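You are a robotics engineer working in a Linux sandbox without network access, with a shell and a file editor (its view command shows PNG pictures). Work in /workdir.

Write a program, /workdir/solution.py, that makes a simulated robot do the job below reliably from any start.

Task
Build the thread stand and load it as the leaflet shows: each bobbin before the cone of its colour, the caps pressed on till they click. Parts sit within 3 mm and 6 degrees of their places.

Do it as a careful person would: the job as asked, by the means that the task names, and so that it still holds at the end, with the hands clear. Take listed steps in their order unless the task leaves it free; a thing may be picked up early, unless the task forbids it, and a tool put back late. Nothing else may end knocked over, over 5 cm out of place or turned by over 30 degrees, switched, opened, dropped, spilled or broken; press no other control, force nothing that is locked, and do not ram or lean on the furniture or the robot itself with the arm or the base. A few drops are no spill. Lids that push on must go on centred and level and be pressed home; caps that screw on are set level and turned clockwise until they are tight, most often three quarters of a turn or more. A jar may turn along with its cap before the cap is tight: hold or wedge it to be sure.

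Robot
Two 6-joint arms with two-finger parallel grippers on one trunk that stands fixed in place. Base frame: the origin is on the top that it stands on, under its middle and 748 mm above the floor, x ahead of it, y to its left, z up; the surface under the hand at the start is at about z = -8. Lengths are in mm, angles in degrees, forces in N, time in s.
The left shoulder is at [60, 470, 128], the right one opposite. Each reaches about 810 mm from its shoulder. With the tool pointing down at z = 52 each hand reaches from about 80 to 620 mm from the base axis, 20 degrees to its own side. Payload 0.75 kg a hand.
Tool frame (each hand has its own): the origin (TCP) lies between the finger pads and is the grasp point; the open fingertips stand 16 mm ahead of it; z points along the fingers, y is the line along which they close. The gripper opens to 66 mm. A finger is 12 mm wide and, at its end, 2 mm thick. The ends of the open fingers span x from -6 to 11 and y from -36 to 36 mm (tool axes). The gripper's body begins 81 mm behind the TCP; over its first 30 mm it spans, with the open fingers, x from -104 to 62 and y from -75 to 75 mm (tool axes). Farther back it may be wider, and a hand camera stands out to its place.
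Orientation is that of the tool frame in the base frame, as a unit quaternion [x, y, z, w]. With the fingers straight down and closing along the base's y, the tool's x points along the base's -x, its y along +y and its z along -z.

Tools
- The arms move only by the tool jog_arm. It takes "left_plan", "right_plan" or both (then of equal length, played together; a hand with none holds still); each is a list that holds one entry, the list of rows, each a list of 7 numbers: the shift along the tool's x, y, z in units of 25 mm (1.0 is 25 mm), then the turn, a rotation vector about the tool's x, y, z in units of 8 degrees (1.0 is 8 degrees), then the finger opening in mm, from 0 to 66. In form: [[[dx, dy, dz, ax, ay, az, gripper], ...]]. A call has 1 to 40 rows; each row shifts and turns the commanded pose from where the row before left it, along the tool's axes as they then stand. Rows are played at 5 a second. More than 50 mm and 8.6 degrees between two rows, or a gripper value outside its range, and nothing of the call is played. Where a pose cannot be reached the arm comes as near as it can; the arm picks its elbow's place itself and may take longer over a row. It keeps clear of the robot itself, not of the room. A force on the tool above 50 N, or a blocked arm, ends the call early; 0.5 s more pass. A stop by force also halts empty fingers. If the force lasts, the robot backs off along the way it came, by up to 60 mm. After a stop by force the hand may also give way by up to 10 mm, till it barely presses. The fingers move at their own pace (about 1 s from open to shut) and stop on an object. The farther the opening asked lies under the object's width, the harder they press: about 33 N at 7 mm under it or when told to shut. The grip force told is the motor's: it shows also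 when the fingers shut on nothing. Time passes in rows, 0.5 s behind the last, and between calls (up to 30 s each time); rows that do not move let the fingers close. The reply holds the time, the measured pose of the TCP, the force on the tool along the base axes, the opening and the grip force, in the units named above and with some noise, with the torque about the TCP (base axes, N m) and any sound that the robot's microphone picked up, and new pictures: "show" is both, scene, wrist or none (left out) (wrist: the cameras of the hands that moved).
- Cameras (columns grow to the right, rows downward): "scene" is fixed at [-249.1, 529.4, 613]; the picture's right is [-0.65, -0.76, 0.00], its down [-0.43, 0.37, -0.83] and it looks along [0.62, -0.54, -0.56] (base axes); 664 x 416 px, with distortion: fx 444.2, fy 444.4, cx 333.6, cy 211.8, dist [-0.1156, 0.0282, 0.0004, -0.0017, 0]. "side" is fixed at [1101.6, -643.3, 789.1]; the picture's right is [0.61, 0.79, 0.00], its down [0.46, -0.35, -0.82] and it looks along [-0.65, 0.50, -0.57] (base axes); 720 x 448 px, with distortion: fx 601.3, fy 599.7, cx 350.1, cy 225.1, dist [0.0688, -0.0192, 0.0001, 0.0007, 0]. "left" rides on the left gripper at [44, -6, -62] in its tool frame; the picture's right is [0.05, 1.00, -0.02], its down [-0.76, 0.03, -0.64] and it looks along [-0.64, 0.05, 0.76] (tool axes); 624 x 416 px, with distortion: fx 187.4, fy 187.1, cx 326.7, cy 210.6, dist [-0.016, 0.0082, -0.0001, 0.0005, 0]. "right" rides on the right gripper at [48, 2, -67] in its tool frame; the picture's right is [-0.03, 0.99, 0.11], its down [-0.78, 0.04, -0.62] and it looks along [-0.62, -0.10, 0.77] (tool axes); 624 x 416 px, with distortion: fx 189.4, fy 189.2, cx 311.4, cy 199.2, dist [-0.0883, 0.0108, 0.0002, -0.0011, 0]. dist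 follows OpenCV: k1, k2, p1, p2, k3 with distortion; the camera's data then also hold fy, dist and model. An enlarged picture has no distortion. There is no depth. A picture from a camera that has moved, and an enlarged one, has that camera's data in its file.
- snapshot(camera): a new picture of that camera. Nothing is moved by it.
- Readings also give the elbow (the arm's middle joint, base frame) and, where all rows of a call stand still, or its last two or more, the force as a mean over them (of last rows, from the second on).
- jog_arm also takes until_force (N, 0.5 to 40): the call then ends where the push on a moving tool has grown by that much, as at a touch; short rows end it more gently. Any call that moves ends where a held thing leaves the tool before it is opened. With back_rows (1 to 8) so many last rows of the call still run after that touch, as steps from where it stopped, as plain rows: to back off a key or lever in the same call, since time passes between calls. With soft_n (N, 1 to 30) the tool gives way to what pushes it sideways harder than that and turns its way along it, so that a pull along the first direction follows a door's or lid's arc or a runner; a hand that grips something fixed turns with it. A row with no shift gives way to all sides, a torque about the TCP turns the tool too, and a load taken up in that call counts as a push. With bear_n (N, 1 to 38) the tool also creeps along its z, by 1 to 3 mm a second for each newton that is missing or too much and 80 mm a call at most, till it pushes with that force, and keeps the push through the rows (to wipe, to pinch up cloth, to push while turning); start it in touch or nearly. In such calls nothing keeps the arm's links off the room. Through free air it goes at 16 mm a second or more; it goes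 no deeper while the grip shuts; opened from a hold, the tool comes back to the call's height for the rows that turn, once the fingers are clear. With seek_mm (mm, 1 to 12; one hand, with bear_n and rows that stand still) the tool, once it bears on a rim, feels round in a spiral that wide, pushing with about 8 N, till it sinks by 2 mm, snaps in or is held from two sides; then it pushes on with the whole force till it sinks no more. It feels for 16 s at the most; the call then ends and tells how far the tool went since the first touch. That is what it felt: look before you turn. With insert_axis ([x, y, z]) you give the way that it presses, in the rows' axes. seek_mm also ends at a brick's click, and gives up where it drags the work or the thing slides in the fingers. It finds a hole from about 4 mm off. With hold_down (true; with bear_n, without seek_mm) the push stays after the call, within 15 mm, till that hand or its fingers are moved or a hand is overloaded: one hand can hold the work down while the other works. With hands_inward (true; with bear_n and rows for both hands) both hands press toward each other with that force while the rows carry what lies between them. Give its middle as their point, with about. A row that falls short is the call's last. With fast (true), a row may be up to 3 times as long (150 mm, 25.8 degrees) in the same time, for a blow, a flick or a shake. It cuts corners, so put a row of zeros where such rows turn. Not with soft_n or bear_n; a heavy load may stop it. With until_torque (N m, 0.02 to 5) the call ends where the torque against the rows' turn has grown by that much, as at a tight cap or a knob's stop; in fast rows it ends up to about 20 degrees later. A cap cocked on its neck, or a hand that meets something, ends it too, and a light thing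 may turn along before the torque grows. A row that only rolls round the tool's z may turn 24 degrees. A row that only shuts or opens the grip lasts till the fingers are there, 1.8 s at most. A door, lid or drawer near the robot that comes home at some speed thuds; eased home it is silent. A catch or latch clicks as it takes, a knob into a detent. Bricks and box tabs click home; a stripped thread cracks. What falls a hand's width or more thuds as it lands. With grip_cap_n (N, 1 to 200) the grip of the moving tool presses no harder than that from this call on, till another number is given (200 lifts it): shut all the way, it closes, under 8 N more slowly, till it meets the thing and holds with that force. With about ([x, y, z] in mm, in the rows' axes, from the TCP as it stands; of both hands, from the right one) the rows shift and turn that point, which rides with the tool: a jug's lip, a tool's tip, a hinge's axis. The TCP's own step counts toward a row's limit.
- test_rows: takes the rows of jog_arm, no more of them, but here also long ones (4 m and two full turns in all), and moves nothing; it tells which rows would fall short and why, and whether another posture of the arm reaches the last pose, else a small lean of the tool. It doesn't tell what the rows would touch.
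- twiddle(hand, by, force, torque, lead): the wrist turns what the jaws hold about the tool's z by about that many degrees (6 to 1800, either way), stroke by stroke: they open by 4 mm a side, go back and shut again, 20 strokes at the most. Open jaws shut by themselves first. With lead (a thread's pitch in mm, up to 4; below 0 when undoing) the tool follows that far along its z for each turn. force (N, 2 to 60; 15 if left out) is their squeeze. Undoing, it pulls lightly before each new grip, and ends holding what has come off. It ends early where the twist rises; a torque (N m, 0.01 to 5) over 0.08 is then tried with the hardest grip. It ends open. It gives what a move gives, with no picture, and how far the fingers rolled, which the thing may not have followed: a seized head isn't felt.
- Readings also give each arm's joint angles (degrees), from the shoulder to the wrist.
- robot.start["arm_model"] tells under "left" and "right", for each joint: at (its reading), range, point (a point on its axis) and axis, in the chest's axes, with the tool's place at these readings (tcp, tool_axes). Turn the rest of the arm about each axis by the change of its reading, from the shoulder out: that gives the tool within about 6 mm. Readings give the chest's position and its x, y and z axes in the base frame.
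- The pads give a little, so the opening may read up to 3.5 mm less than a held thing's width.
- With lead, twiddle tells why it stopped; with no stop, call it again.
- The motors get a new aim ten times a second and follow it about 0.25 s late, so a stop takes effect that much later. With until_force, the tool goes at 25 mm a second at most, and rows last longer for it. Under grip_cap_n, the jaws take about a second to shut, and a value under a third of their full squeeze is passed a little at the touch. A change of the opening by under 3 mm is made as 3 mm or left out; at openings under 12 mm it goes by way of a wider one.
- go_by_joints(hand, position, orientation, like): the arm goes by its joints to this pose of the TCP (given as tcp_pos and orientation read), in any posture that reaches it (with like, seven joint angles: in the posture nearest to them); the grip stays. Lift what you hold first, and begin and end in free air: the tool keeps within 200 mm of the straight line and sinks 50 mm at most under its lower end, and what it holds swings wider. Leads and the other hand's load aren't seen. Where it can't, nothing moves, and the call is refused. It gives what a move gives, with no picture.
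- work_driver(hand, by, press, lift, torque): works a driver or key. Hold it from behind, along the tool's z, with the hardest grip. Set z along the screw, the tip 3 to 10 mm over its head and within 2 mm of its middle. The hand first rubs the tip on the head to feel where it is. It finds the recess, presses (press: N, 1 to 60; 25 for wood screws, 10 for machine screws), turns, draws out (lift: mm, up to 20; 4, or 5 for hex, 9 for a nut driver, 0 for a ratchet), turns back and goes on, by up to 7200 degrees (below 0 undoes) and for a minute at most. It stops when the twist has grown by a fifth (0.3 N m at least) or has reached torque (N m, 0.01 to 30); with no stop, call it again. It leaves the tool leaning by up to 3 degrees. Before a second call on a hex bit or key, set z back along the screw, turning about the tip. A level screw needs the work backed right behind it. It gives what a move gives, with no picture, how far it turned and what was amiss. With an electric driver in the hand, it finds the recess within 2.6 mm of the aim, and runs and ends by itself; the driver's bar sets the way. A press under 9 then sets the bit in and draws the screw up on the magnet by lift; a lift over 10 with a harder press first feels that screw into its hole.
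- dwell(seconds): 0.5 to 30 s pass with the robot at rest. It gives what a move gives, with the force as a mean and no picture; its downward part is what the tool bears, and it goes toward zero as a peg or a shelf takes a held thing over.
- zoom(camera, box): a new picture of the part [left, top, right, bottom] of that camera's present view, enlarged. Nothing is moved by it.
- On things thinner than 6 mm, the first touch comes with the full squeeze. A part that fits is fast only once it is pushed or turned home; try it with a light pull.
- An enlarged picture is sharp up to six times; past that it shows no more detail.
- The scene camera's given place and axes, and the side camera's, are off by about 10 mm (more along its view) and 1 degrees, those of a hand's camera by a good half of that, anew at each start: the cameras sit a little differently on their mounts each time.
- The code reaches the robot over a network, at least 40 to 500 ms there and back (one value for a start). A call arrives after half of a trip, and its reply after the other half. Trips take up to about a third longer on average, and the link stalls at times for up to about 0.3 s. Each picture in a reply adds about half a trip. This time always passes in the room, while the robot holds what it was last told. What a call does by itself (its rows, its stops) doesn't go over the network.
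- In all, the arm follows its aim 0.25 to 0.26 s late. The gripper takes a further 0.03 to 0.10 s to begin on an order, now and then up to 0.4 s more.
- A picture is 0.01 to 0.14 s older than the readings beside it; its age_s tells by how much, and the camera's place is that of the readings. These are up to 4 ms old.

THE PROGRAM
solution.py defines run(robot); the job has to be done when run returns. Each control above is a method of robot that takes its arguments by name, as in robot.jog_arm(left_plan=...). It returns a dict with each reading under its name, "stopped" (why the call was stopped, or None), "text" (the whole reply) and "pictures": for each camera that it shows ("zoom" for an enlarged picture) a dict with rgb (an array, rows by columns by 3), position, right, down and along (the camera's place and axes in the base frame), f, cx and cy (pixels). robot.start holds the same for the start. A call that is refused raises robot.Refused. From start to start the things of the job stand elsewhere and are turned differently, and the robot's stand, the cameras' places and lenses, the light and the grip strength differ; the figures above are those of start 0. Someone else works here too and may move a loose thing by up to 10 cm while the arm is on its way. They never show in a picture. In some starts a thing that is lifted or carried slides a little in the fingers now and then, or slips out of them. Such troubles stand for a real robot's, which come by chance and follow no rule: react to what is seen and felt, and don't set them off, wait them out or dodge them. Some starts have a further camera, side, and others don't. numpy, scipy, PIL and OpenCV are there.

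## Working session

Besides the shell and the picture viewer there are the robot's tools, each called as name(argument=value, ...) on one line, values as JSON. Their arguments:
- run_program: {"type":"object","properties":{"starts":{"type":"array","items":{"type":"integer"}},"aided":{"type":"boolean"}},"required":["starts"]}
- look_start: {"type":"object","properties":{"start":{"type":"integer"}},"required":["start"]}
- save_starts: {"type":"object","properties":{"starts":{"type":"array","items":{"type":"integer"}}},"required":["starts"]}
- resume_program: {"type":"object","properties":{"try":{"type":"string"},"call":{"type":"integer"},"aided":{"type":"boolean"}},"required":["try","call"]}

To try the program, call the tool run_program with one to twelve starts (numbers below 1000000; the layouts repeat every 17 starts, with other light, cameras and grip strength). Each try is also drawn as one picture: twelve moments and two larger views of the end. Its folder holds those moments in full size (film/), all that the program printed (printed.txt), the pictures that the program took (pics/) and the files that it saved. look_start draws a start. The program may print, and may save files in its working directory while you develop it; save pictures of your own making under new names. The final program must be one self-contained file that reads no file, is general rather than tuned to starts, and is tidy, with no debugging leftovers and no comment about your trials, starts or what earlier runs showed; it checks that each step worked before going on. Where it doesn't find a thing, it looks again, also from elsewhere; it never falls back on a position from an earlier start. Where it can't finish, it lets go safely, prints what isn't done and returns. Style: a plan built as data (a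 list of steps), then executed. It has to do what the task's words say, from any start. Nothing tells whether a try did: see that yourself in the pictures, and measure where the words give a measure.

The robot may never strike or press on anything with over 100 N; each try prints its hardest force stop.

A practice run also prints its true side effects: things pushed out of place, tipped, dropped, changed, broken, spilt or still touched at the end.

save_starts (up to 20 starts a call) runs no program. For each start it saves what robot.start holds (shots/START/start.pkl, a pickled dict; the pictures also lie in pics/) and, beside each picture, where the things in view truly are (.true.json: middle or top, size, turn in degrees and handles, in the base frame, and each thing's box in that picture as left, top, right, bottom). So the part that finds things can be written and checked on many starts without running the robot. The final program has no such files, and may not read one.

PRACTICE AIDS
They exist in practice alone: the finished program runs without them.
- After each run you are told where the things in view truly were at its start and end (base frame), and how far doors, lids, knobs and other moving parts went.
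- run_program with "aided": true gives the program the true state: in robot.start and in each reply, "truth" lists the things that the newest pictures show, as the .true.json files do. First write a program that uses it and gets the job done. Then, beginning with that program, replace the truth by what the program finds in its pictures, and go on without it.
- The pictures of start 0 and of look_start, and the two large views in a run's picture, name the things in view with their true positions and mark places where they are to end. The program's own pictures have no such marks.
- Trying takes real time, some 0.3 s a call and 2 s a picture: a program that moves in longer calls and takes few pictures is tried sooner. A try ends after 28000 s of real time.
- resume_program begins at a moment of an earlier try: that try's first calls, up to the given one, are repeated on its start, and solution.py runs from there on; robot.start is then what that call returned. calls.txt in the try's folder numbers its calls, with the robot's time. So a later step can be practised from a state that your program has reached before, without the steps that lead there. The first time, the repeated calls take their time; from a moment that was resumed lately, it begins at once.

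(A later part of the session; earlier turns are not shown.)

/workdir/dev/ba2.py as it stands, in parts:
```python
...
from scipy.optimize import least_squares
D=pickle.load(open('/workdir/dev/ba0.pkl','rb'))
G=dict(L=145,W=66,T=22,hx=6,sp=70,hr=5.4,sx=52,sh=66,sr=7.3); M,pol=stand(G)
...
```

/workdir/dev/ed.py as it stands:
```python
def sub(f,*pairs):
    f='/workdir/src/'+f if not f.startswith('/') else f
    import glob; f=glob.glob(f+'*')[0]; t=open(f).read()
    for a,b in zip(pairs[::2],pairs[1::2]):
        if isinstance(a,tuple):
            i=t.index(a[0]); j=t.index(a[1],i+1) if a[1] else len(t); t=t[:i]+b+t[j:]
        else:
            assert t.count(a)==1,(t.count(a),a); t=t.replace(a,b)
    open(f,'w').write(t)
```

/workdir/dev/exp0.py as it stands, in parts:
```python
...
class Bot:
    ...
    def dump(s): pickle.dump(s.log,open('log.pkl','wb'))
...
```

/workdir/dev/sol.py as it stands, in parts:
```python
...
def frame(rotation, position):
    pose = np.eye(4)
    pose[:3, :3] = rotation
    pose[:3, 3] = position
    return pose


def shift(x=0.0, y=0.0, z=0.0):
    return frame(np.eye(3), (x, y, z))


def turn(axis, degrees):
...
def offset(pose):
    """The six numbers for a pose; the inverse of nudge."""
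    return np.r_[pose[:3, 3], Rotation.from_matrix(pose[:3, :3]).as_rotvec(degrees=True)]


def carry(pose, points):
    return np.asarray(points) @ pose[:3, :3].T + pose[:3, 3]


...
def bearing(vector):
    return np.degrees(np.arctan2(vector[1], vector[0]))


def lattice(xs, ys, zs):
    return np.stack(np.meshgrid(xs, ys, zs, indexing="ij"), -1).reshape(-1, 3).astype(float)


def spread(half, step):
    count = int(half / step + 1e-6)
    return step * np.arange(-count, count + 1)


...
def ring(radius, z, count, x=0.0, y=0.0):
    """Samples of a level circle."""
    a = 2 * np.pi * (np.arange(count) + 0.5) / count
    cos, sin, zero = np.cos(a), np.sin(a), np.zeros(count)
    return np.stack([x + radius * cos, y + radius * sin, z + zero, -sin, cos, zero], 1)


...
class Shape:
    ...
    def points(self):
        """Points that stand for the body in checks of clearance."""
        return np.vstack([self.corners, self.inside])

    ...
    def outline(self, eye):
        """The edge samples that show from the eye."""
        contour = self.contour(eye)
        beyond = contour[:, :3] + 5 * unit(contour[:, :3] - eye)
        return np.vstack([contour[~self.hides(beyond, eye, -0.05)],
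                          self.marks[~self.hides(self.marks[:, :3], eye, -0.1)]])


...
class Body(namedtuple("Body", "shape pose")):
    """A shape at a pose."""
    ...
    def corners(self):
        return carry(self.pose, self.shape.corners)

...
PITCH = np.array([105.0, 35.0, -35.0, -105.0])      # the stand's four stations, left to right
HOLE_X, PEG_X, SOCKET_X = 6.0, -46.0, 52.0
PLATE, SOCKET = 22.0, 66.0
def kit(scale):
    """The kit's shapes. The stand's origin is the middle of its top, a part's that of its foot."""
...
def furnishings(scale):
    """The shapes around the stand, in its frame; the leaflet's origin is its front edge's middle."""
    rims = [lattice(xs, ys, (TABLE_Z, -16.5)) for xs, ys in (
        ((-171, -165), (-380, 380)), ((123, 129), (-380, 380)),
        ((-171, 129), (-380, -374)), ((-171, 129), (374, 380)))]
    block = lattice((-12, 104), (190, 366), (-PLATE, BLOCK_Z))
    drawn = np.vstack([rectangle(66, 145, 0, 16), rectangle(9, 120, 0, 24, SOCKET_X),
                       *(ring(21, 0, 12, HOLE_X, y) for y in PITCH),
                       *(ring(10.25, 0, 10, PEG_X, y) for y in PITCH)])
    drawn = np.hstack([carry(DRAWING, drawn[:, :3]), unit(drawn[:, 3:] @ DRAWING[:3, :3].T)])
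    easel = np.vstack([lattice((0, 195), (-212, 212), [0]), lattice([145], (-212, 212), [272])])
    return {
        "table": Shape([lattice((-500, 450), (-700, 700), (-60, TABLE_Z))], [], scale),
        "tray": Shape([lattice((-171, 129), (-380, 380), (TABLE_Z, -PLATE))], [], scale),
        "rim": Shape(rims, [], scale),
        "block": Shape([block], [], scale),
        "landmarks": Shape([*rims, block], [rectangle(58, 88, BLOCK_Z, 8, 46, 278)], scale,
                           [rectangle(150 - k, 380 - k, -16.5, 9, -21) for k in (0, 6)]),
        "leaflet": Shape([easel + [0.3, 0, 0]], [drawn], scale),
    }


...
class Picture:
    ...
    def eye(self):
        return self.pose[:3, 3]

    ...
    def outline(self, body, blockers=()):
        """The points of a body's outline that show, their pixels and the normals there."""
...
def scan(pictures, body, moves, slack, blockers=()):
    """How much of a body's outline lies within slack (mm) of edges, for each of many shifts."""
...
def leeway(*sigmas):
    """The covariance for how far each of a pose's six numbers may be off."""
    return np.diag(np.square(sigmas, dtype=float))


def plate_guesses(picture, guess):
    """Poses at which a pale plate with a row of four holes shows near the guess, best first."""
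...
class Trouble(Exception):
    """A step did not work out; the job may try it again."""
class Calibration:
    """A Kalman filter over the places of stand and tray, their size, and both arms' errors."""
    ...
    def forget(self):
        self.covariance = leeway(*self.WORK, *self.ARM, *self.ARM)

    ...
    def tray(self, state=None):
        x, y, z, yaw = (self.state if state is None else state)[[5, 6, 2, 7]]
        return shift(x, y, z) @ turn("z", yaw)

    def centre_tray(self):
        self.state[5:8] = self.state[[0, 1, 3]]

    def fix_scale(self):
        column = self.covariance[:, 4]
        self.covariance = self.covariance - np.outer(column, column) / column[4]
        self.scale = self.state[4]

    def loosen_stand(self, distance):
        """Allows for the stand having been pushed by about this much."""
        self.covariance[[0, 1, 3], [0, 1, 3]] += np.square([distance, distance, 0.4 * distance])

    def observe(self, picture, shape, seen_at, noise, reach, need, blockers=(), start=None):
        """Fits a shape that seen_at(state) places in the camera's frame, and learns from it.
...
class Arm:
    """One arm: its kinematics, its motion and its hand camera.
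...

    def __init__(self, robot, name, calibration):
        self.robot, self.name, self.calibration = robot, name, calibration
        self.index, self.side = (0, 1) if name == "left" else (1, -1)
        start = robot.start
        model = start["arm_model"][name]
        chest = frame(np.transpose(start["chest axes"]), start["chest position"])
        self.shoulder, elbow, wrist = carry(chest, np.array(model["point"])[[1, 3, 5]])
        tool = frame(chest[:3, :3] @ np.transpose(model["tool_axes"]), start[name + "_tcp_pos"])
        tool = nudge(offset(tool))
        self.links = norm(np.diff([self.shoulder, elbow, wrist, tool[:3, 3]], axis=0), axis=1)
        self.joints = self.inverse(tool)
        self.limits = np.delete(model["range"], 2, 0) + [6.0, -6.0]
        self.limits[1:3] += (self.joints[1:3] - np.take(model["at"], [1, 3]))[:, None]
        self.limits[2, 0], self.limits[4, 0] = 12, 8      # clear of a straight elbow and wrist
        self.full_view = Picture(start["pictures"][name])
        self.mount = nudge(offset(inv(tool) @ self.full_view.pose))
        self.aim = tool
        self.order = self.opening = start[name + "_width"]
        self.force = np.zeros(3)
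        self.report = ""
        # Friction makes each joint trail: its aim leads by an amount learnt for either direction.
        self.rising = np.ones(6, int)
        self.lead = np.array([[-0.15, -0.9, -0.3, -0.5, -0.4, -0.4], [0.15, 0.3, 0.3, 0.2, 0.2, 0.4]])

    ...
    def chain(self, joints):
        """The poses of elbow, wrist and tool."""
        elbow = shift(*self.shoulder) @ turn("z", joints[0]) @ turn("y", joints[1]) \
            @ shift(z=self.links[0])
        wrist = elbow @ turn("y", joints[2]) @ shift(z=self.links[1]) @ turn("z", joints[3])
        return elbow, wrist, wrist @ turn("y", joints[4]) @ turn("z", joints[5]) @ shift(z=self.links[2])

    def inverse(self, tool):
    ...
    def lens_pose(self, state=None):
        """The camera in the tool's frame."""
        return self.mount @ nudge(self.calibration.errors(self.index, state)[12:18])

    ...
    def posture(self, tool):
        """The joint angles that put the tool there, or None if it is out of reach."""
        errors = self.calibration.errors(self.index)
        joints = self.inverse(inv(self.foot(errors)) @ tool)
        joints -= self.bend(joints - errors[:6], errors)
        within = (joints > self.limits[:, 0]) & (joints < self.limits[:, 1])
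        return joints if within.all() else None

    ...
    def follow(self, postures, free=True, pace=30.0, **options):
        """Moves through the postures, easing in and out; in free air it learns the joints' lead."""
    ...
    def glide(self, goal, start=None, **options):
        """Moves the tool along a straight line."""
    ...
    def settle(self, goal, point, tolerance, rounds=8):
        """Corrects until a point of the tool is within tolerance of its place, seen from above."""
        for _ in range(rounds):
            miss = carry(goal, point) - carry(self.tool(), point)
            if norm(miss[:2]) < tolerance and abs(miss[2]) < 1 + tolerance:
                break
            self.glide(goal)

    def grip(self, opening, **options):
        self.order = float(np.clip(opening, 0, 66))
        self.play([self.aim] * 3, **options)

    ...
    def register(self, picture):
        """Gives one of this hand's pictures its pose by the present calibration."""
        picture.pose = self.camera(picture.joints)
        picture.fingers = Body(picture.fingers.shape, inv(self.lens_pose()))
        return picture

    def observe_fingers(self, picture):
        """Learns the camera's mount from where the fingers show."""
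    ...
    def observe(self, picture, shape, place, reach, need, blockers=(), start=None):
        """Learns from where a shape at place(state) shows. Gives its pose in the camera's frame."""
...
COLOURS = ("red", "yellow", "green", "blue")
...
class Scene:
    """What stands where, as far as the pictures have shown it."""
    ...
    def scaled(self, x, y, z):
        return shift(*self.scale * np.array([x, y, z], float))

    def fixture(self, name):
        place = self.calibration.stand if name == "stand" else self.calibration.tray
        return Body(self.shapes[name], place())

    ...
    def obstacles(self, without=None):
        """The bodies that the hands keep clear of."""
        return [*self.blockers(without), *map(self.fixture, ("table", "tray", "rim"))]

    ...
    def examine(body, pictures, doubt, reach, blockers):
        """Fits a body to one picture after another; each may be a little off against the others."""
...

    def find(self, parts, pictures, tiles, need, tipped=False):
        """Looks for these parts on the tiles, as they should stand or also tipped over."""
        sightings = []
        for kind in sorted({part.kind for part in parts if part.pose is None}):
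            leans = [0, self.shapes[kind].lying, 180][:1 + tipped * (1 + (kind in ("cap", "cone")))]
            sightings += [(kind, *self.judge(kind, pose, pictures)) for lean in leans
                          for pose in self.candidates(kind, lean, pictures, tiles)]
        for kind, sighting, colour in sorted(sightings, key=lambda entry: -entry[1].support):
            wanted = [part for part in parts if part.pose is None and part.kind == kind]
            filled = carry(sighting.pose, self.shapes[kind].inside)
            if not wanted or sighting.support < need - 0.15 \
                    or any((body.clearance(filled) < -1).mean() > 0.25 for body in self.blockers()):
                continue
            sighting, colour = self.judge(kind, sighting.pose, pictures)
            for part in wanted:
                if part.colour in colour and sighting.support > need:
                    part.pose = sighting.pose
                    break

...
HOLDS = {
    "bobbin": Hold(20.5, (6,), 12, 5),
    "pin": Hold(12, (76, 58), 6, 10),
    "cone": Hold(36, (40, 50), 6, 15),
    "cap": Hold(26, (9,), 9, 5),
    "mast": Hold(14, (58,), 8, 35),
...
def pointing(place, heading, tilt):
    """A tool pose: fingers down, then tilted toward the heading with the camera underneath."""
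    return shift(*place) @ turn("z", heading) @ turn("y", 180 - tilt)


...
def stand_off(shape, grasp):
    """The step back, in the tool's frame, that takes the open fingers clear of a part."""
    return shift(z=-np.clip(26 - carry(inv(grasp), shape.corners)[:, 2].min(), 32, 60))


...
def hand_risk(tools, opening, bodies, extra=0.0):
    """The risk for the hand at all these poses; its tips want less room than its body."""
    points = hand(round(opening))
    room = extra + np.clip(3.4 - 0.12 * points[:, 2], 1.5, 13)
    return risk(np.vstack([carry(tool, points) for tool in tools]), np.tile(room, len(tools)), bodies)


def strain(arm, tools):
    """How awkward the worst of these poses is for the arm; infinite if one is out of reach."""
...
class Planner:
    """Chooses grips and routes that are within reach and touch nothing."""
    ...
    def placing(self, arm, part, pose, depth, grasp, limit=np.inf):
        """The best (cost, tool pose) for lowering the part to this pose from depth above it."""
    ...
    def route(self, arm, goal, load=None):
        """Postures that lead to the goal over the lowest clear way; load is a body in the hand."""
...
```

View /tmp/a.png

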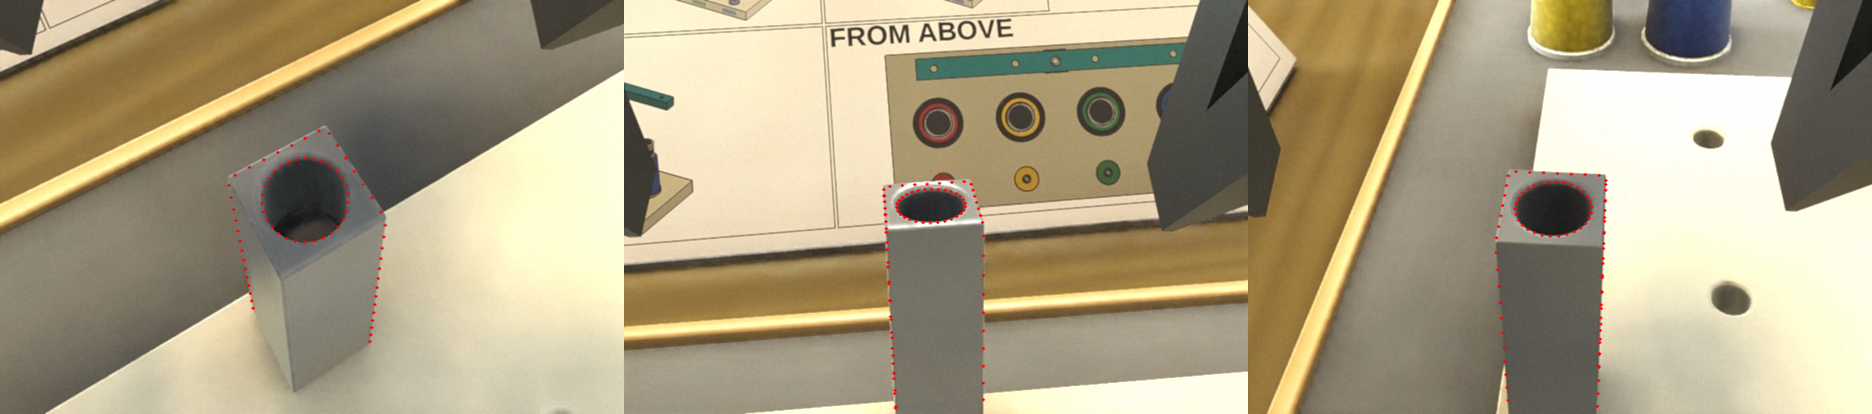

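```bash
cd /workdir && cat > src/60_job.py <<'EOF'
# --------------------------------------------------------------------------------------- job

# A step seats one part: its foot's place on the stand, how far it slides home, and the push (N).
Step = namedtuple("Step", "kind colour seat depth push")


def build_plan(colours):
    """The leaflet's steps, for the stations' colours from left to right."""
    stations = list(zip(colours, PITCH))
    return [
        *(Step("bobbin", colour, (PEG_X, y, 0), 14, 4) for colour, y in stations),
        *(Step("pin", "grey", (HOLE_X, y, -14), 14, 12) for y in PITCH[::-1]),
        *(Step("cone", colour, (HOLE_X, y, 4), 80, 4) for colour, y in stations),
        *(Step("cap", "grey", (HOLE_X, y, 70), 14, 30) for y in PITCH[::-1]),
        Step("mast", "steel", (SOCKET_X, 0, SOCKET - 20), 20, 12),
        Step("bar", "teal", (SOCKET_X, 0, SOCKET + 68), 14, 8),
    ]


# The left hand's views of the stand for calibration: place, heading, tilt and finger opening.
CALIBRATION_VIEWS = [
    ((0, 150, 210), -75, 0, 66), ((-130, 60, 190), -20, 5, 50), ((20, 190, 145), -110, 15, 66),
    ((-50, 60, 120), -60, 22, 40), ((-110, 230, 145), -60, 35, 66), ((10, 150, 170), -135, -10, 66),
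]


def aligned(shape, pose, like):
    """The part's pose, turned about its axis as near to another as its shape allows."""
    across = (inv(pose) @ like)[:3, 1]
    spin = bearing(across) - 90
    return pose @ turn("z", spin if isinstance(shape, Lathe) else 180 * round(spin / 180))


def around(points, margin):
    return (points[:, None] + margin * np.vstack([np.eye(3), -np.eye(3)])).reshape(-1, 3)


class Job:
    def __init__(self, robot):
        self.calibration = Calibration()
        self.arms = [Arm(robot, name, self.calibration) for name in ("left", "right")]
        self.scene = self.planner = self.busy = None
        self.pictures = []

    # Getting about.

    @staticmethod
    def parking(arm):
        return pointing((270, arm.side * 400, 230), -arm.side * 15, 0)

    def travel(self, arm, goal, load=None):
        """Takes a hand to a pose in free air, once the other one is out of the way."""
        if self.busy not in (None, arm):
            self.travel(self.busy, self.parking(self.busy))
        self.busy = arm
        stopped = arm.follow(self.planner.route(arm, goal, load))
        if stopped:
            raise Trouble(stopped)

    # Finding things.

    def calibrate(self):
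        """Finds the stand and learns each arm's errors from several views of it."""
        calibration, stand, seen = self.calibration, kit(1.0)["stand"], []
        for arm in self.arms:
            arm.follow([arm.posture(self.parking(arm))])
        for arm in self.arms:
            for number, ((x, y, z), heading, tilt, opening) in enumerate(CALIBRATION_VIEWS):
                joints = arm.posture(calibration.stand() @ pointing((x, arm.side * y, z), arm.side * heading, tilt))
                if joints is None:
                    continue
                arm.order = opening
                arm.follow([joints])
                picture = arm.look()
                arm.observe_fingers(picture)
                starts = [inv(picture.pose) @ guess for guess in plate_guesses(picture, calibration.stand())]
                for start in [None] * (number > 2) + starts:
                    pose = arm.observe(picture, stand, calibration.stand, 8, 0.75, start=start)
                    if pose is not None:
                        seen.append((arm, picture, pose))
                        break
                if number % 3 == 2:
                    calibration.forget()
                    for other, picture, pose in seen:
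                        other.observe_fingers(other.register(picture))
                        other.observe(picture, stand, calibration.stand, 2, 0.7, start=pose)
            arm.follow([arm.posture(self.parking(arm))])
        calibration.centre_tray()
        calibration.fix_scale()
        self.pictures = [(arm, picture) for arm, picture, _ in seen]
        self.scene = Scene(calibration)
        self.planner = Planner(self.scene, self.arms)

    def survey(self):
        scene, calibration = self.scene, self.calibration
        for arm in self.arms:
            for x, tilt in ((-130, 0), (-35, 0), (60, 0), (165, 8)):
                joints = arm.posture(calibration.tray() @ pointing((x, arm.side * 320, 180), 0, tilt))
                if joints is not None:
                    arm.follow([joints])
                    area = lattice((x - 70, x + 150), (arm.side * 150, arm.side * 490), (-25, 40))
                    self.pictures.append((arm, arm.look(carry(calibration.tray(), area))))
            arm.follow([arm.posture(self.parking(arm))])
        for arm, picture in self.pictures:
            arm.observe(picture, scene.shapes["landmarks"], calibration.tray, 5, 0.6, [scene.fixture("stand")])
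        pictures = [arm.register(picture) for arm, picture in self.pictures]
        tiles = np.vstack([scene.tiles((-200, 330), (130, 520)), scene.tiles((-200, 330), (-520, -130))])
        scene.find(scene.parts[:-1], pictures, tiles, 0.7)
        scene.find(scene.parts[-1:], pictures, scene.tiles((-150, -90), (-30, 30)), 0.7)
        scene.find(scene.parts[:-1], pictures, tiles, 0.55, True)

    # Handling.

    def pick(self, part, transfer):
        """Takes a part after a last look at it. Gives it as a body in the tool's frame."""
        arm, grasp = transfer.arm, transfer.grasp
        back = stand_off(part.shape, grasp)
        arm.order = transfer.opening
        self.travel(arm, transfer.pick @ back)
        picture = arm.look(around(part.body.corners, 18))
        sighting = self.scene.check(part, picture, 14)
        note("pick", part, transfer.cost, sighting.support, sighting.count, offset(inv(part.pose) @ sighting.pose))
        if sighting.support < 0.55:
            raise Trouble("it is not where it was seen")
        part.pose = sighting.pose
        tool = aligned(part.shape, part.pose, transfer.pick @ inv(grasp)) @ grasp
        arm.glide(tool @ back @ shift(z=12))
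        arm.glide(tool)
        arm.settle(tool, np.zeros(3), 1.0, 3)
        note("  at", offset(inv(tool) @ arm.tool()))
        arm.grip(0)
        note("  width", arm.opening, HOLDS[part.kind].width * part.shape.scale)
        if abs(arm.opening + 3 - HOLDS[part.kind].width * part.shape.scale) > 4.5:
            arm.grip(transfer.opening)
            arm.glide(tool @ back)
            raise Trouble("the fingers missed it")
        part.pose = None
        stopped = arm.glide(shift(z=30) @ arm.tool(), free=False, pace=10)
        if stopped:
            raise Trouble(stopped)
        return Body(part.shape, inv(grasp))

    def measure_load(self, arm, picture, load):
        """Where the part sits in the fingers, which it may have slid or swung in."""
        tool, best = arm.tool(picture.joints), (-1, None)
        pads = tool @ shift(3.5, 0, 8)
        slides = lattice(spread(8, 1), [0], np.arange(-28, 9))
        for swing in spread(24, 240 / load.shape.radius):
            pose = pads @ turn("y", swing) @ inv(pads) @ tool @ load.pose
            moves = slides @ pose[:3, :3].T
            scores = scan([picture], Body(load.shape, pose), moves, 0.8) - 0.002 * (norm(slides, axis=1) + abs(swing))
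            best = max(best, (scores.max(), shift(*moves[scores.argmax()]) @ pose), key=lambda entry: entry[0])
        match = fit(picture, Body(load.shape, best[1]), pads, leeway(2, 0.5, 2, 1, 4, 1), 2)
        note("  load", match.support, match.count, offset(inv(load.pose) @ inv(tool) @ match.pose), np.sqrt(np.diag(match.covariance)))
        return Body(load.shape, inv(tool) @ match.pose) if match.support > 0.5 else load

    def target(self, step):
        """The body that a step's part goes on or into."""
        scene, (x, y, _) = self.scene, step.seat
        name, place = {"bobbin": ("peg", (x, y, 0)), "pin": ("stand", (0, 0, 0)), "mast": ("socket", (0, 0, 0)),
                       "bar": ("mast", (x, y, SOCKET - 20))}.get(step.kind, ("pin", (x, y, -14)))
        return Body(scene.shapes[name], self.calibration.stand() @ scene.scaled(*place))

    def line_up(self, arm, load, step, tool):
        """Holds the part beside its seat and measures both. Gives the load and the seat's pose."""
        scene, calibration = self.scene, self.calibration
        aside = 16 + load.shape.corners[:, 0].max()
        hover = shift(z=step.depth * scene.scale + 12) @ tool
        options = [hover @ shift(y=side * aside) for side in (-1, 1)]
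        hover = min(options, key=lambda pose: strain(arm, [pose]) + hand_risk([pose], arm.opening, scene.obstacles(), 5))
        self.travel(arm, hover, load)
        calibration.loosen_stand(1.0)
        held = Body(load.shape, arm.tool() @ load.pose)
        before = calibration.stand()
        seen = arm.observe(arm.look(), scene.shapes["stand"], calibration.stand, 4, 0.6, [held, *scene.blockers()[1:]])
        note("  stand", seen is not None, offset(inv(before) @ calibration.stand()))
        target = self.target(step)
        seat = calibration.stand() @ scene.scaled(*step.seat)
        foot = held.corners[load.shape.corners[:, 2] < 30]
        foot = foot if step.kind != "bar" else carry(held.pose, lattice((-9, 9), (-25, 25), (0, 14)))
        mouth = carry(seat, lattice([0], [0], (step.depth - 25, step.depth)))
        picture = arm.look(np.vstack([around(foot, 10), around(mouth, 18)]))
        load = self.measure_load(arm, picture, load)
        blockers = [body for body in scene.blockers()[1:] if norm(body.middle - target.middle) > 5 or body.shape is not target.shape]
        match = fit(picture, target, shift(*mouth[1]), leeway(1, 1, 1, 0.3, 0.3, 0.3), 2.5,
                    [Body(load.shape, arm.tool() @ load.pose), *blockers])
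        note("  target", match.support, match.count, match.step, np.sqrt(np.diag(match.covariance))[:3])
        if match.support > 0.55:
            seat = shift(*match.step[:3]) @ seat
        return load, seat

    def insert(self, arm, load, seat, step):
        """Lowers the part onto its seat; where it stops on the rim, tries again close by."""
        goal = aligned(load.shape, seat, arm.tool() @ load.pose) @ inv(load.pose)
        foot, depth = load.pose[:3, 3], step.depth * self.scene.scale
        for x, y in [(0, 0), (0, 0), *ring(1.6, 0, 6)[:, :2]]:
            aim = shift(x, y) @ goal
            arm.glide(shift(z=depth + 9) @ aim, pace=10)
            arm.settle(shift(z=depth + 3) @ aim, foot, 0.4)
            miss = carry(arm.tool(), foot) - carry(aim, foot)
            arm.glide(shift(z=depth - 11) @ aim, shift(z=depth + 3) @ aim, free=False, pace=2)
            note("  peck", miss, carry(arm.tool(), foot) - carry(aim, foot), arm.force)
            if carry(arm.tool(), foot)[2] - seat[2, 3] < depth - 6:
                break
        else:
            raise Trouble("it does not go onto its seat")
        arm.glide(goal, free=False, pace=5)
        arm.press(step.push)
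        note("  home", carry(arm.tool(), foot) - seat[:3, 3], arm.force)

    def carry_out(self, step):
        scene = self.scene
        seat = self.calibration.stand() @ scene.scaled(*step.seat)
        parts = [part for part in scene.parts if (part.kind, part.colour) == step[:2] and not part.seated and part.pose is not None]
        transfers = [(self.planner.transfer(part, part.pose, seat, step.depth), part) for part in parts]
        transfers = [entry for entry in transfers if entry[0]]
        if not transfers:
            raise Trouble("no hand can bring it")
        transfer, part = min(transfers, key=lambda entry: entry[0].cost)
        arm = transfer.arm
        load = self.pick(part, transfer)
        _, tool = self.planner.placing(arm, part, seat, step.depth, transfer.grasp)
        note("  grasp", offset(transfer.grasp @ turn("y", 180))[[2, 4]], arm.posture(tool))
        load, seat = self.line_up(arm, load, step, tool)
        self.insert(arm, load, seat, step)
        arm.grip(HOLDS[part.kind].width + 10)
        arm.glide(arm.tool() @ stand_off(part.shape, inv(load.pose)), pace=10)
        part.pose, part.seated = self.calibration.stand() @ scene.scaled(*step.seat), True
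        sighting = scene.check(part, arm.look(around(part.body.corners, 18)), 4)
        note("  check", sighting.support, sighting.count, offset(inv(part.pose) @ sighting.pose))


def run(robot):
    job = Job(robot)
    job.calibrate()
    job.survey()
    for step in build_plan(COLOURS):
        try:
            job.carry_out(step)
        except Trouble as trouble:
            note("TROUBLE", step, trouble)
            print(step[:2], trouble)
            job.busy.grip(50)
    job.travel(job.busy, job.parking(job.busy))
EOF
python3 - <<'EOF'
import sys; sys.path.insert(0,'/workdir/dev')
from ed import sub
sub('30','''    def grip(self''','''    def press(self, force):
        """Pushes straight down with about this force (N) for a moment, without moving the tool."""
        rest = self.joints
        height = self.chain(rest)[2][2, 3]
        levers = np.array([height - self.chain(rest + tiny)[2][2, 3] for tiny in np.degrees(1e-3 * np.eye(6))])
        self.follow([rest + np.degrees(force * levers / self.STIFFNESS)], free=False, pace=4)
        note("   press", self.force, self.joints - rest)
        self.follow([self.joints], free=False, pace=10)

    def grip(self''',
'''    def __init__(self, robot, name, calibration):''','''    STIFFNESS = np.array([43, 265, 227, 78, 37, 10.4])      # of the joints, in N m a radian

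    def __init__(self, robot, name, calibration):''')
sub('40','''    def find(self''','''    def check(self, part, picture, reach):
        """Looks for a part within reach of where it is thought to be."""
        blockers, moves = self.blockers(part), lattice(spread(reach, 1), spread(reach, 1), (-3, 0, 3))
        scores = scan([picture], part.body, moves, 1.0, blockers) - 0.003 * norm(moves, axis=1)
        body = Body(part.shape, shift(*moves[scores.argmax()]) @ part.pose)
        return self.examine(body, [picture], leeway(2, 2, 1.5, 0.7, 0.7, 4), 2.5, blockers)

    def find(self''')
EOF
cat > dev/build.sh <<'EOF'
#!/bin/bash
# build.sh [lib|dev files...] -> solution.py ; always also dev/sol.py (library only). note(...) lines are dev only.
cd /workdir
python3 - "$@" <<'PY'
import glob,sys,re
t='\n\n\n'.join(open(f).read().strip('\n') for f in sorted(glob.glob('src/*.py')))+'\n'
open('dev/sol.py','w').write(t+'def note(*a): pass\n')
if not sys.argv[1:]: open('solution.py','w').write(re.sub(r'(?m)^ *note\(.*\n','',t))
elif sys.argv[1:]!=['lib']: open('solution.py','w').write(t+''.join('\n\n'+open('dev/'+f).read() for f in sys.argv[1:]))
PY
EOF
cat > dev/log.py <<'EOF'
# ---- dev logging
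import pickle, time, traceback
np.set_printoptions(precision=1,suppress=True,linewidth=190)
LOG=[]; OUT=open('o.txt','w'); STATE={'calls':0,'t':0,'p':0}
def fmt(v):
    if isinstance(v,np.ndarray) and v.ndim==1: return '['+' '.join('%.1f'%x for x in v)+']'
    return '%.2f'%v if isinstance(v,(float,np.floating)) else str(v)
def note(*a): print('[%d p%d]'%(STATE['calls'],STATE['p']-1),*map(fmt,a),file=OUT,flush=True)
say=note
class Spy:
    def __init__(s,r): s.r=r; s.start=r.start; s.Refused=r.Refused; s.truth=r.start.get('truth')
    def __getattr__(s,n):
        def f(**k):
            z=getattr(s.r,n)(**k); STATE['calls']+=1; STATE['t']=z.get('time',STATE['t']); s.last=z
            if z.get('truth'): s.truth=z['truth']
            if n not in('zoom','snapshot'):
                ex=[l for l in z['text'].split('\n') if not l.startswith(('left_','right_','time','chest','stops so far')) and 'joints allow' not in l]
                if ex: note('   !!',[e[:160] for e in ex])
            return z
        return f
_look=Arm.look
def look(s,*a,**k):
    p=_look(s,*a,**k); d=dict(s.robot.last['pictures']['zoom']); d['rgb']=cv2.imencode('.png',d['rgb'])[1]
    p.no=STATE['p']; STATE['p']+=1; sc=STATE['job'].scene
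    LOG.append(dict(kind='pic',no=p.no,call=STATE['calls'],hand=s.name,data=d,pose=p.pose,joints=p.joints,opening=s.opening,lens_pose=s.lens_pose(),state=s.calibration.state.copy(),cov=s.calibration.covariance.copy(),scale=s.calibration.scale,truth=s.robot.truth,tag=traceback.extract_stack()[-2].name,fits=[],parts=sc and [(q.pose,q.seated) for q in sc.parts],leaflet=sc and sc.leaflet.pose))
    p.entry=LOG[-1]
    return p
Arm.look=look
_play=Arm.play
def play(s,aims,**k):
    try: return _play(s,aims,**k)
    finally: LOG.append(dict(kind='move',call=STATE['calls'],hand=s.name,aim=s.inverse(aims[-1]),joints=s.joints,force=s.force,torque=s.robot.last.get(s.name+'_wrist_torque'),opening=s.opening,order=s.order,rows=len(aims),lead=s.lead.copy(),rising=s.rising.copy(),tags=[f.name for f in traceback.extract_stack()[-6:-1]]))
Arm.play=play
_fit=fit
def fit(picture,body,pivot,covariance,reach,blockers=(),start=None):
    m=_fit(picture,body,pivot,covariance,reach,blockers,start)
    if hasattr(picture,'entry') and picture.no==STATE['p']-1 and len(picture.entry['fits'])<5:
        sc=STATE['job'].scene; name=sc and next((n for n,v in sc.shapes.items() if v is body.shape),None)
        picture.entry['fits'].append(dict(px=picture.outline(Body(body.shape,m.pose),blockers)[1],support=m.support,name=name,pose=m.pose,start=body.pose,cam=picture.pose))
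    return m
_init=Job.__init__
def init(s,r): STATE['job']=s; _init(s,r)
Job.__init__=init
_run=run
def run(robot):
    robot=Spy(robot); LOG.append(dict(kind='start',r=dict(robot.start)))
    try: _run(robot)
    finally: note('end cpu %.0f t %.0f'%(time.process_time(),STATE['t'])); pickle.dump(LOG,open('log.pkl','wb'))
EOF
dev/build.sh log.py
```

```text
(no output)
```

run_program(starts=[102,107,110], aided=true)

```text
start 102: the program ran to its end; ended at 1255 s after 538 calls; force stops 0; side effects: none; picture: runs/013_start102/film.png
truly, at the start (base frame, mm): thread stand base middle [318.0, -11.0, 40.0], turned -85.0 degrees; spool pin middle [274.0, 351.0, 50.0], turned -146.0 degrees; red thread cone middle [414.0, -211.0, 29.0], turned -85.0 degrees; red bobbin middle [262.0, -237.0, 3.0], turned -89.0 degrees; spool pin middle [403.0, 360.0, 50.0], turned -78.0 degrees; yellow thread cone middle [337.0, -218.0, 29.0], turned -85.0 degrees; yellow bobbin middle [287.0, -331.0, 3.0], turned -159.0 degrees; spool pin middle [313.0, 197.0, 47.0], turned 168.0 degrees; green thread cone middle [561.0, -265.0, 24.0], turned -138.0 degrees; green bobbin middle [212.0, -229.0, 3.0], turned -146.0 degrees; spool pin middle [376.0, 203.0, 47.0], turned -118.0 degrees; blue thread cone middle [427.0, -265.0, 29.0], turned -179.0 degrees; blue bobbin middle [417.0, -317.0, 3.0], turned 43.0 degrees; mast rod middle [334.0, 322.0, 48.0], turned -160.0 degrees; thread guide bar middle [198.0, -22.0, 4.0], turned -85.0 degrees; spool cap middle [160.0, 242.0, 7.0], turned 16.0 degrees
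truly, at the end (base frame, mm): thread stand base middle [316.0, -14.0, 40.0], turned -84.0 degrees; spool pin middle [319.0, 20.0, 52.0], turned -176.0 degrees; red thread cone middle [312.0, 86.0, 54.0], turned -107.0 degrees; red bobbin middle [262.0, 82.0, 24.0], turned -72.0 degrees; spool pin middle [312.0, 87.0, 52.0], turned -124.0 degrees; yellow thread cone middle [318.0, 21.0, 54.0], turned -67.0 degrees; yellow bobbin middle [269.0, 15.0, 24.0], turned -133.0 degrees; spool pin middle [326.0, -47.0, 52.0], turned 150.0 degrees; green thread cone middle [326.0, -48.0, 54.0], turned -108.0 degrees; green bobbin middle [276.0, -53.0, 24.0], turned 147.0 degrees; spool pin middle [333.0, -114.0, 52.0], turned -149.0 degrees; blue thread cone middle [333.0, -115.0, 54.0], turned -158.0 degrees; blue bobbin middle [283.0, -120.0, 24.0], turned 48.0 degrees; mast rod middle [366.0, -8.0, 112.0], turned 157.0 degrees; thread guide bar middle [199.0, -22.0, 4.0], turned -85.0 degrees; spool cap middle [326.0, -47.0, 96.0], turned -16.0 degrees
('bar', 'teal') the fingers missed it

start 107: the program ran to its end; ended at 1183 s after 485 calls; force stops 0; side effects: none; picture: runs/013_start107/film.png
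truly, at the start (base frame, mm): thread stand base middle [338.0, -17.0, 41.0], turned -89.0 degrees; spool pin middle [449.0, 282.0, 51.0], turned -58.0 degrees; red thread cone middle [418.0, -219.0, 31.0], turned -89.0 degrees; red bobbin middle [263.0, -234.0, 5.0], turned -29.0 degrees; spool pin middle [435.0, 374.0, 41.0], turned 121.0 degrees; yellow thread cone middle [416.0, -300.0, 31.0], turned 124.0 degrees; yellow bobbin middle [240.0, -350.0, 5.0], turned -166.0 degrees; spool pin middle [346.0, 188.0, 48.0], turned 136.0 degrees; green thread cone middle [531.0, -259.0, 25.0], turned 76.0 degrees; green bobbin middle [220.0, -254.0, 5.0], turned 21.0 degrees; spool pin middle [408.0, 189.0, 48.0], turned -160.0 degrees; blue thread cone middle [345.0, -245.0, 31.0], turned -44.0 degrees; blue bobbin middle [321.0, -348.0, 5.0], turned -31.0 degrees; mast rod middle [375.0, 309.0, 49.0], turned -69.0 degrees; thread guide bar middle [219.0, -20.0, 6.0], turned -89.0 degrees; spool cap middle [208.0, 313.0, 9.0], turned -113.0 degrees
truly, at the end (base frame, mm): thread stand base middle [338.0, -17.0, 41.0], turned -88.0 degrees; spool pin middle [340.0, 83.0, 54.0], turned -83.0 degrees; red thread cone middle [340.0, 83.0, 56.0], turned -74.0 degrees; red bobbin middle [291.0, 82.0, 26.0], turned 53.0 degrees; spool pin middle [342.0, 16.0, 54.0], turned 81.0 degrees; yellow thread cone middle [341.0, 17.0, 56.0], turned 168.0 degrees; yellow bobbin middle [294.0, 15.0, 26.0], turned -141.0 degrees; spool pin middle [313.0, -78.0, 32.0], turned -96.0 degrees; green thread cone middle [344.0, -27.0, 37.0], turned 130.0 degrees; green bobbin middle [295.0, -51.0, 26.0], turned -65.0 degrees; spool pin middle [346.0, -117.0, 54.0], turned -158.0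 degrees; blue thread cone middle [347.0, -118.0, 56.0], turned -20.0 degrees; blue bobbin middle [297.0, -119.0, 26.0], turned -5.0 degrees; mast rod middle [387.0, -16.0, 113.0], turned -90.0 degrees; thread guide bar middle [233.0, -19.0, 6.0], turned -90.0 degrees; spool cap middle [342.0, 16.0, 98.0], turned -130.0 degrees
('bar', 'teal') the fingers missed it

start 110: the program ran to its end; ended at 1110 s after 542 calls; force stops 0; side effects: none; picture: runs/013_start110/film.png
truly, at the start (base frame, mm): thread stand base middle [281.0, -8.0, 47.0], turned -93.0 degrees; spool pin middle [168.0, 330.0, 51.0], turned -67.0 degrees; red thread cone middle [342.0, -212.0, 36.0], turned -93.0 degrees; red bobbin middle [264.0, -394.0, 5.0], turned -179.0 degrees; spool pin middle [404.0, 360.0, 46.0], turned -35.0 degrees; yellow thread cone middle [268.0, -207.0, 36.0], turned -93.0 degrees; yellow bobbin middle [156.0, -252.0, 11.0], turned 177.0 degrees; spool pin middle [305.0, 191.0, 53.0], turned -74.0 degrees; green thread cone middle [345.0, -332.0, 36.0], turned -115.0 degrees; green bobbin middle [157.0, -329.0, 11.0], turned -69.0 degrees; spool pin middle [366.0, 188.0, 53.0], turned 149.0 degrees; blue thread cone middle [274.0, -286.0, 36.0], turned -76.0 degrees; blue bobbin middle [205.0, -382.0, 5.0], turned 40.0 degrees; mast rod middle [343.0, 308.0, 54.0], turned 159.0 degrees; thread guide bar middle [164.0, -1.0, 12.0], turned -93.0 degrees; spool cap middle [171.0, 269.0, 14.0], turned 143.0 degrees
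truly, at the end (base frame, mm): thread stand base middle [280.0, -9.0, 47.0], turned -93.0 degrees; spool pin middle [287.0, 23.0, 59.0], turned -84.0 degrees; red thread cone middle [291.0, 87.0, 61.0], turned -116.0 degrees; red bobbin middle [242.0, 90.0, 32.0], turned -159.0 degrees; spool pin middle [274.0, -83.0, 37.0], turned 94.0 degrees; yellow thread cone middle [286.0, 23.0, 61.0], turned -86.0 degrees; yellow bobbin middle [239.0, 26.0, 32.0], turned 174.0 degrees; spool pin middle [285.0, -112.0, 62.0], turned -102.0 degrees; green thread cone middle [290.0, -24.0, 43.0], turned -36.0 degrees; green bobbin middle [236.0, -40.0, 32.0], turned -44.0 degrees; spool pin middle [291.0, 88.0, 59.0], turned 131.0 degrees; blue thread cone middle [286.0, -113.0, 63.0], turned -62.0 degrees; blue bobbin middle [232.0, -105.0, 32.0], turned 60.0 degrees; mast rod middle [329.0, -11.0, 116.0], turned 107.0 degrees; thread guide bar middle [167.0, -1.0, 12.0], turned -94.0 degrees; spool cap middle [287.0, 23.0, 101.0], turned 141.0 degrees
('bar', 'teal') the fingers missed it
```

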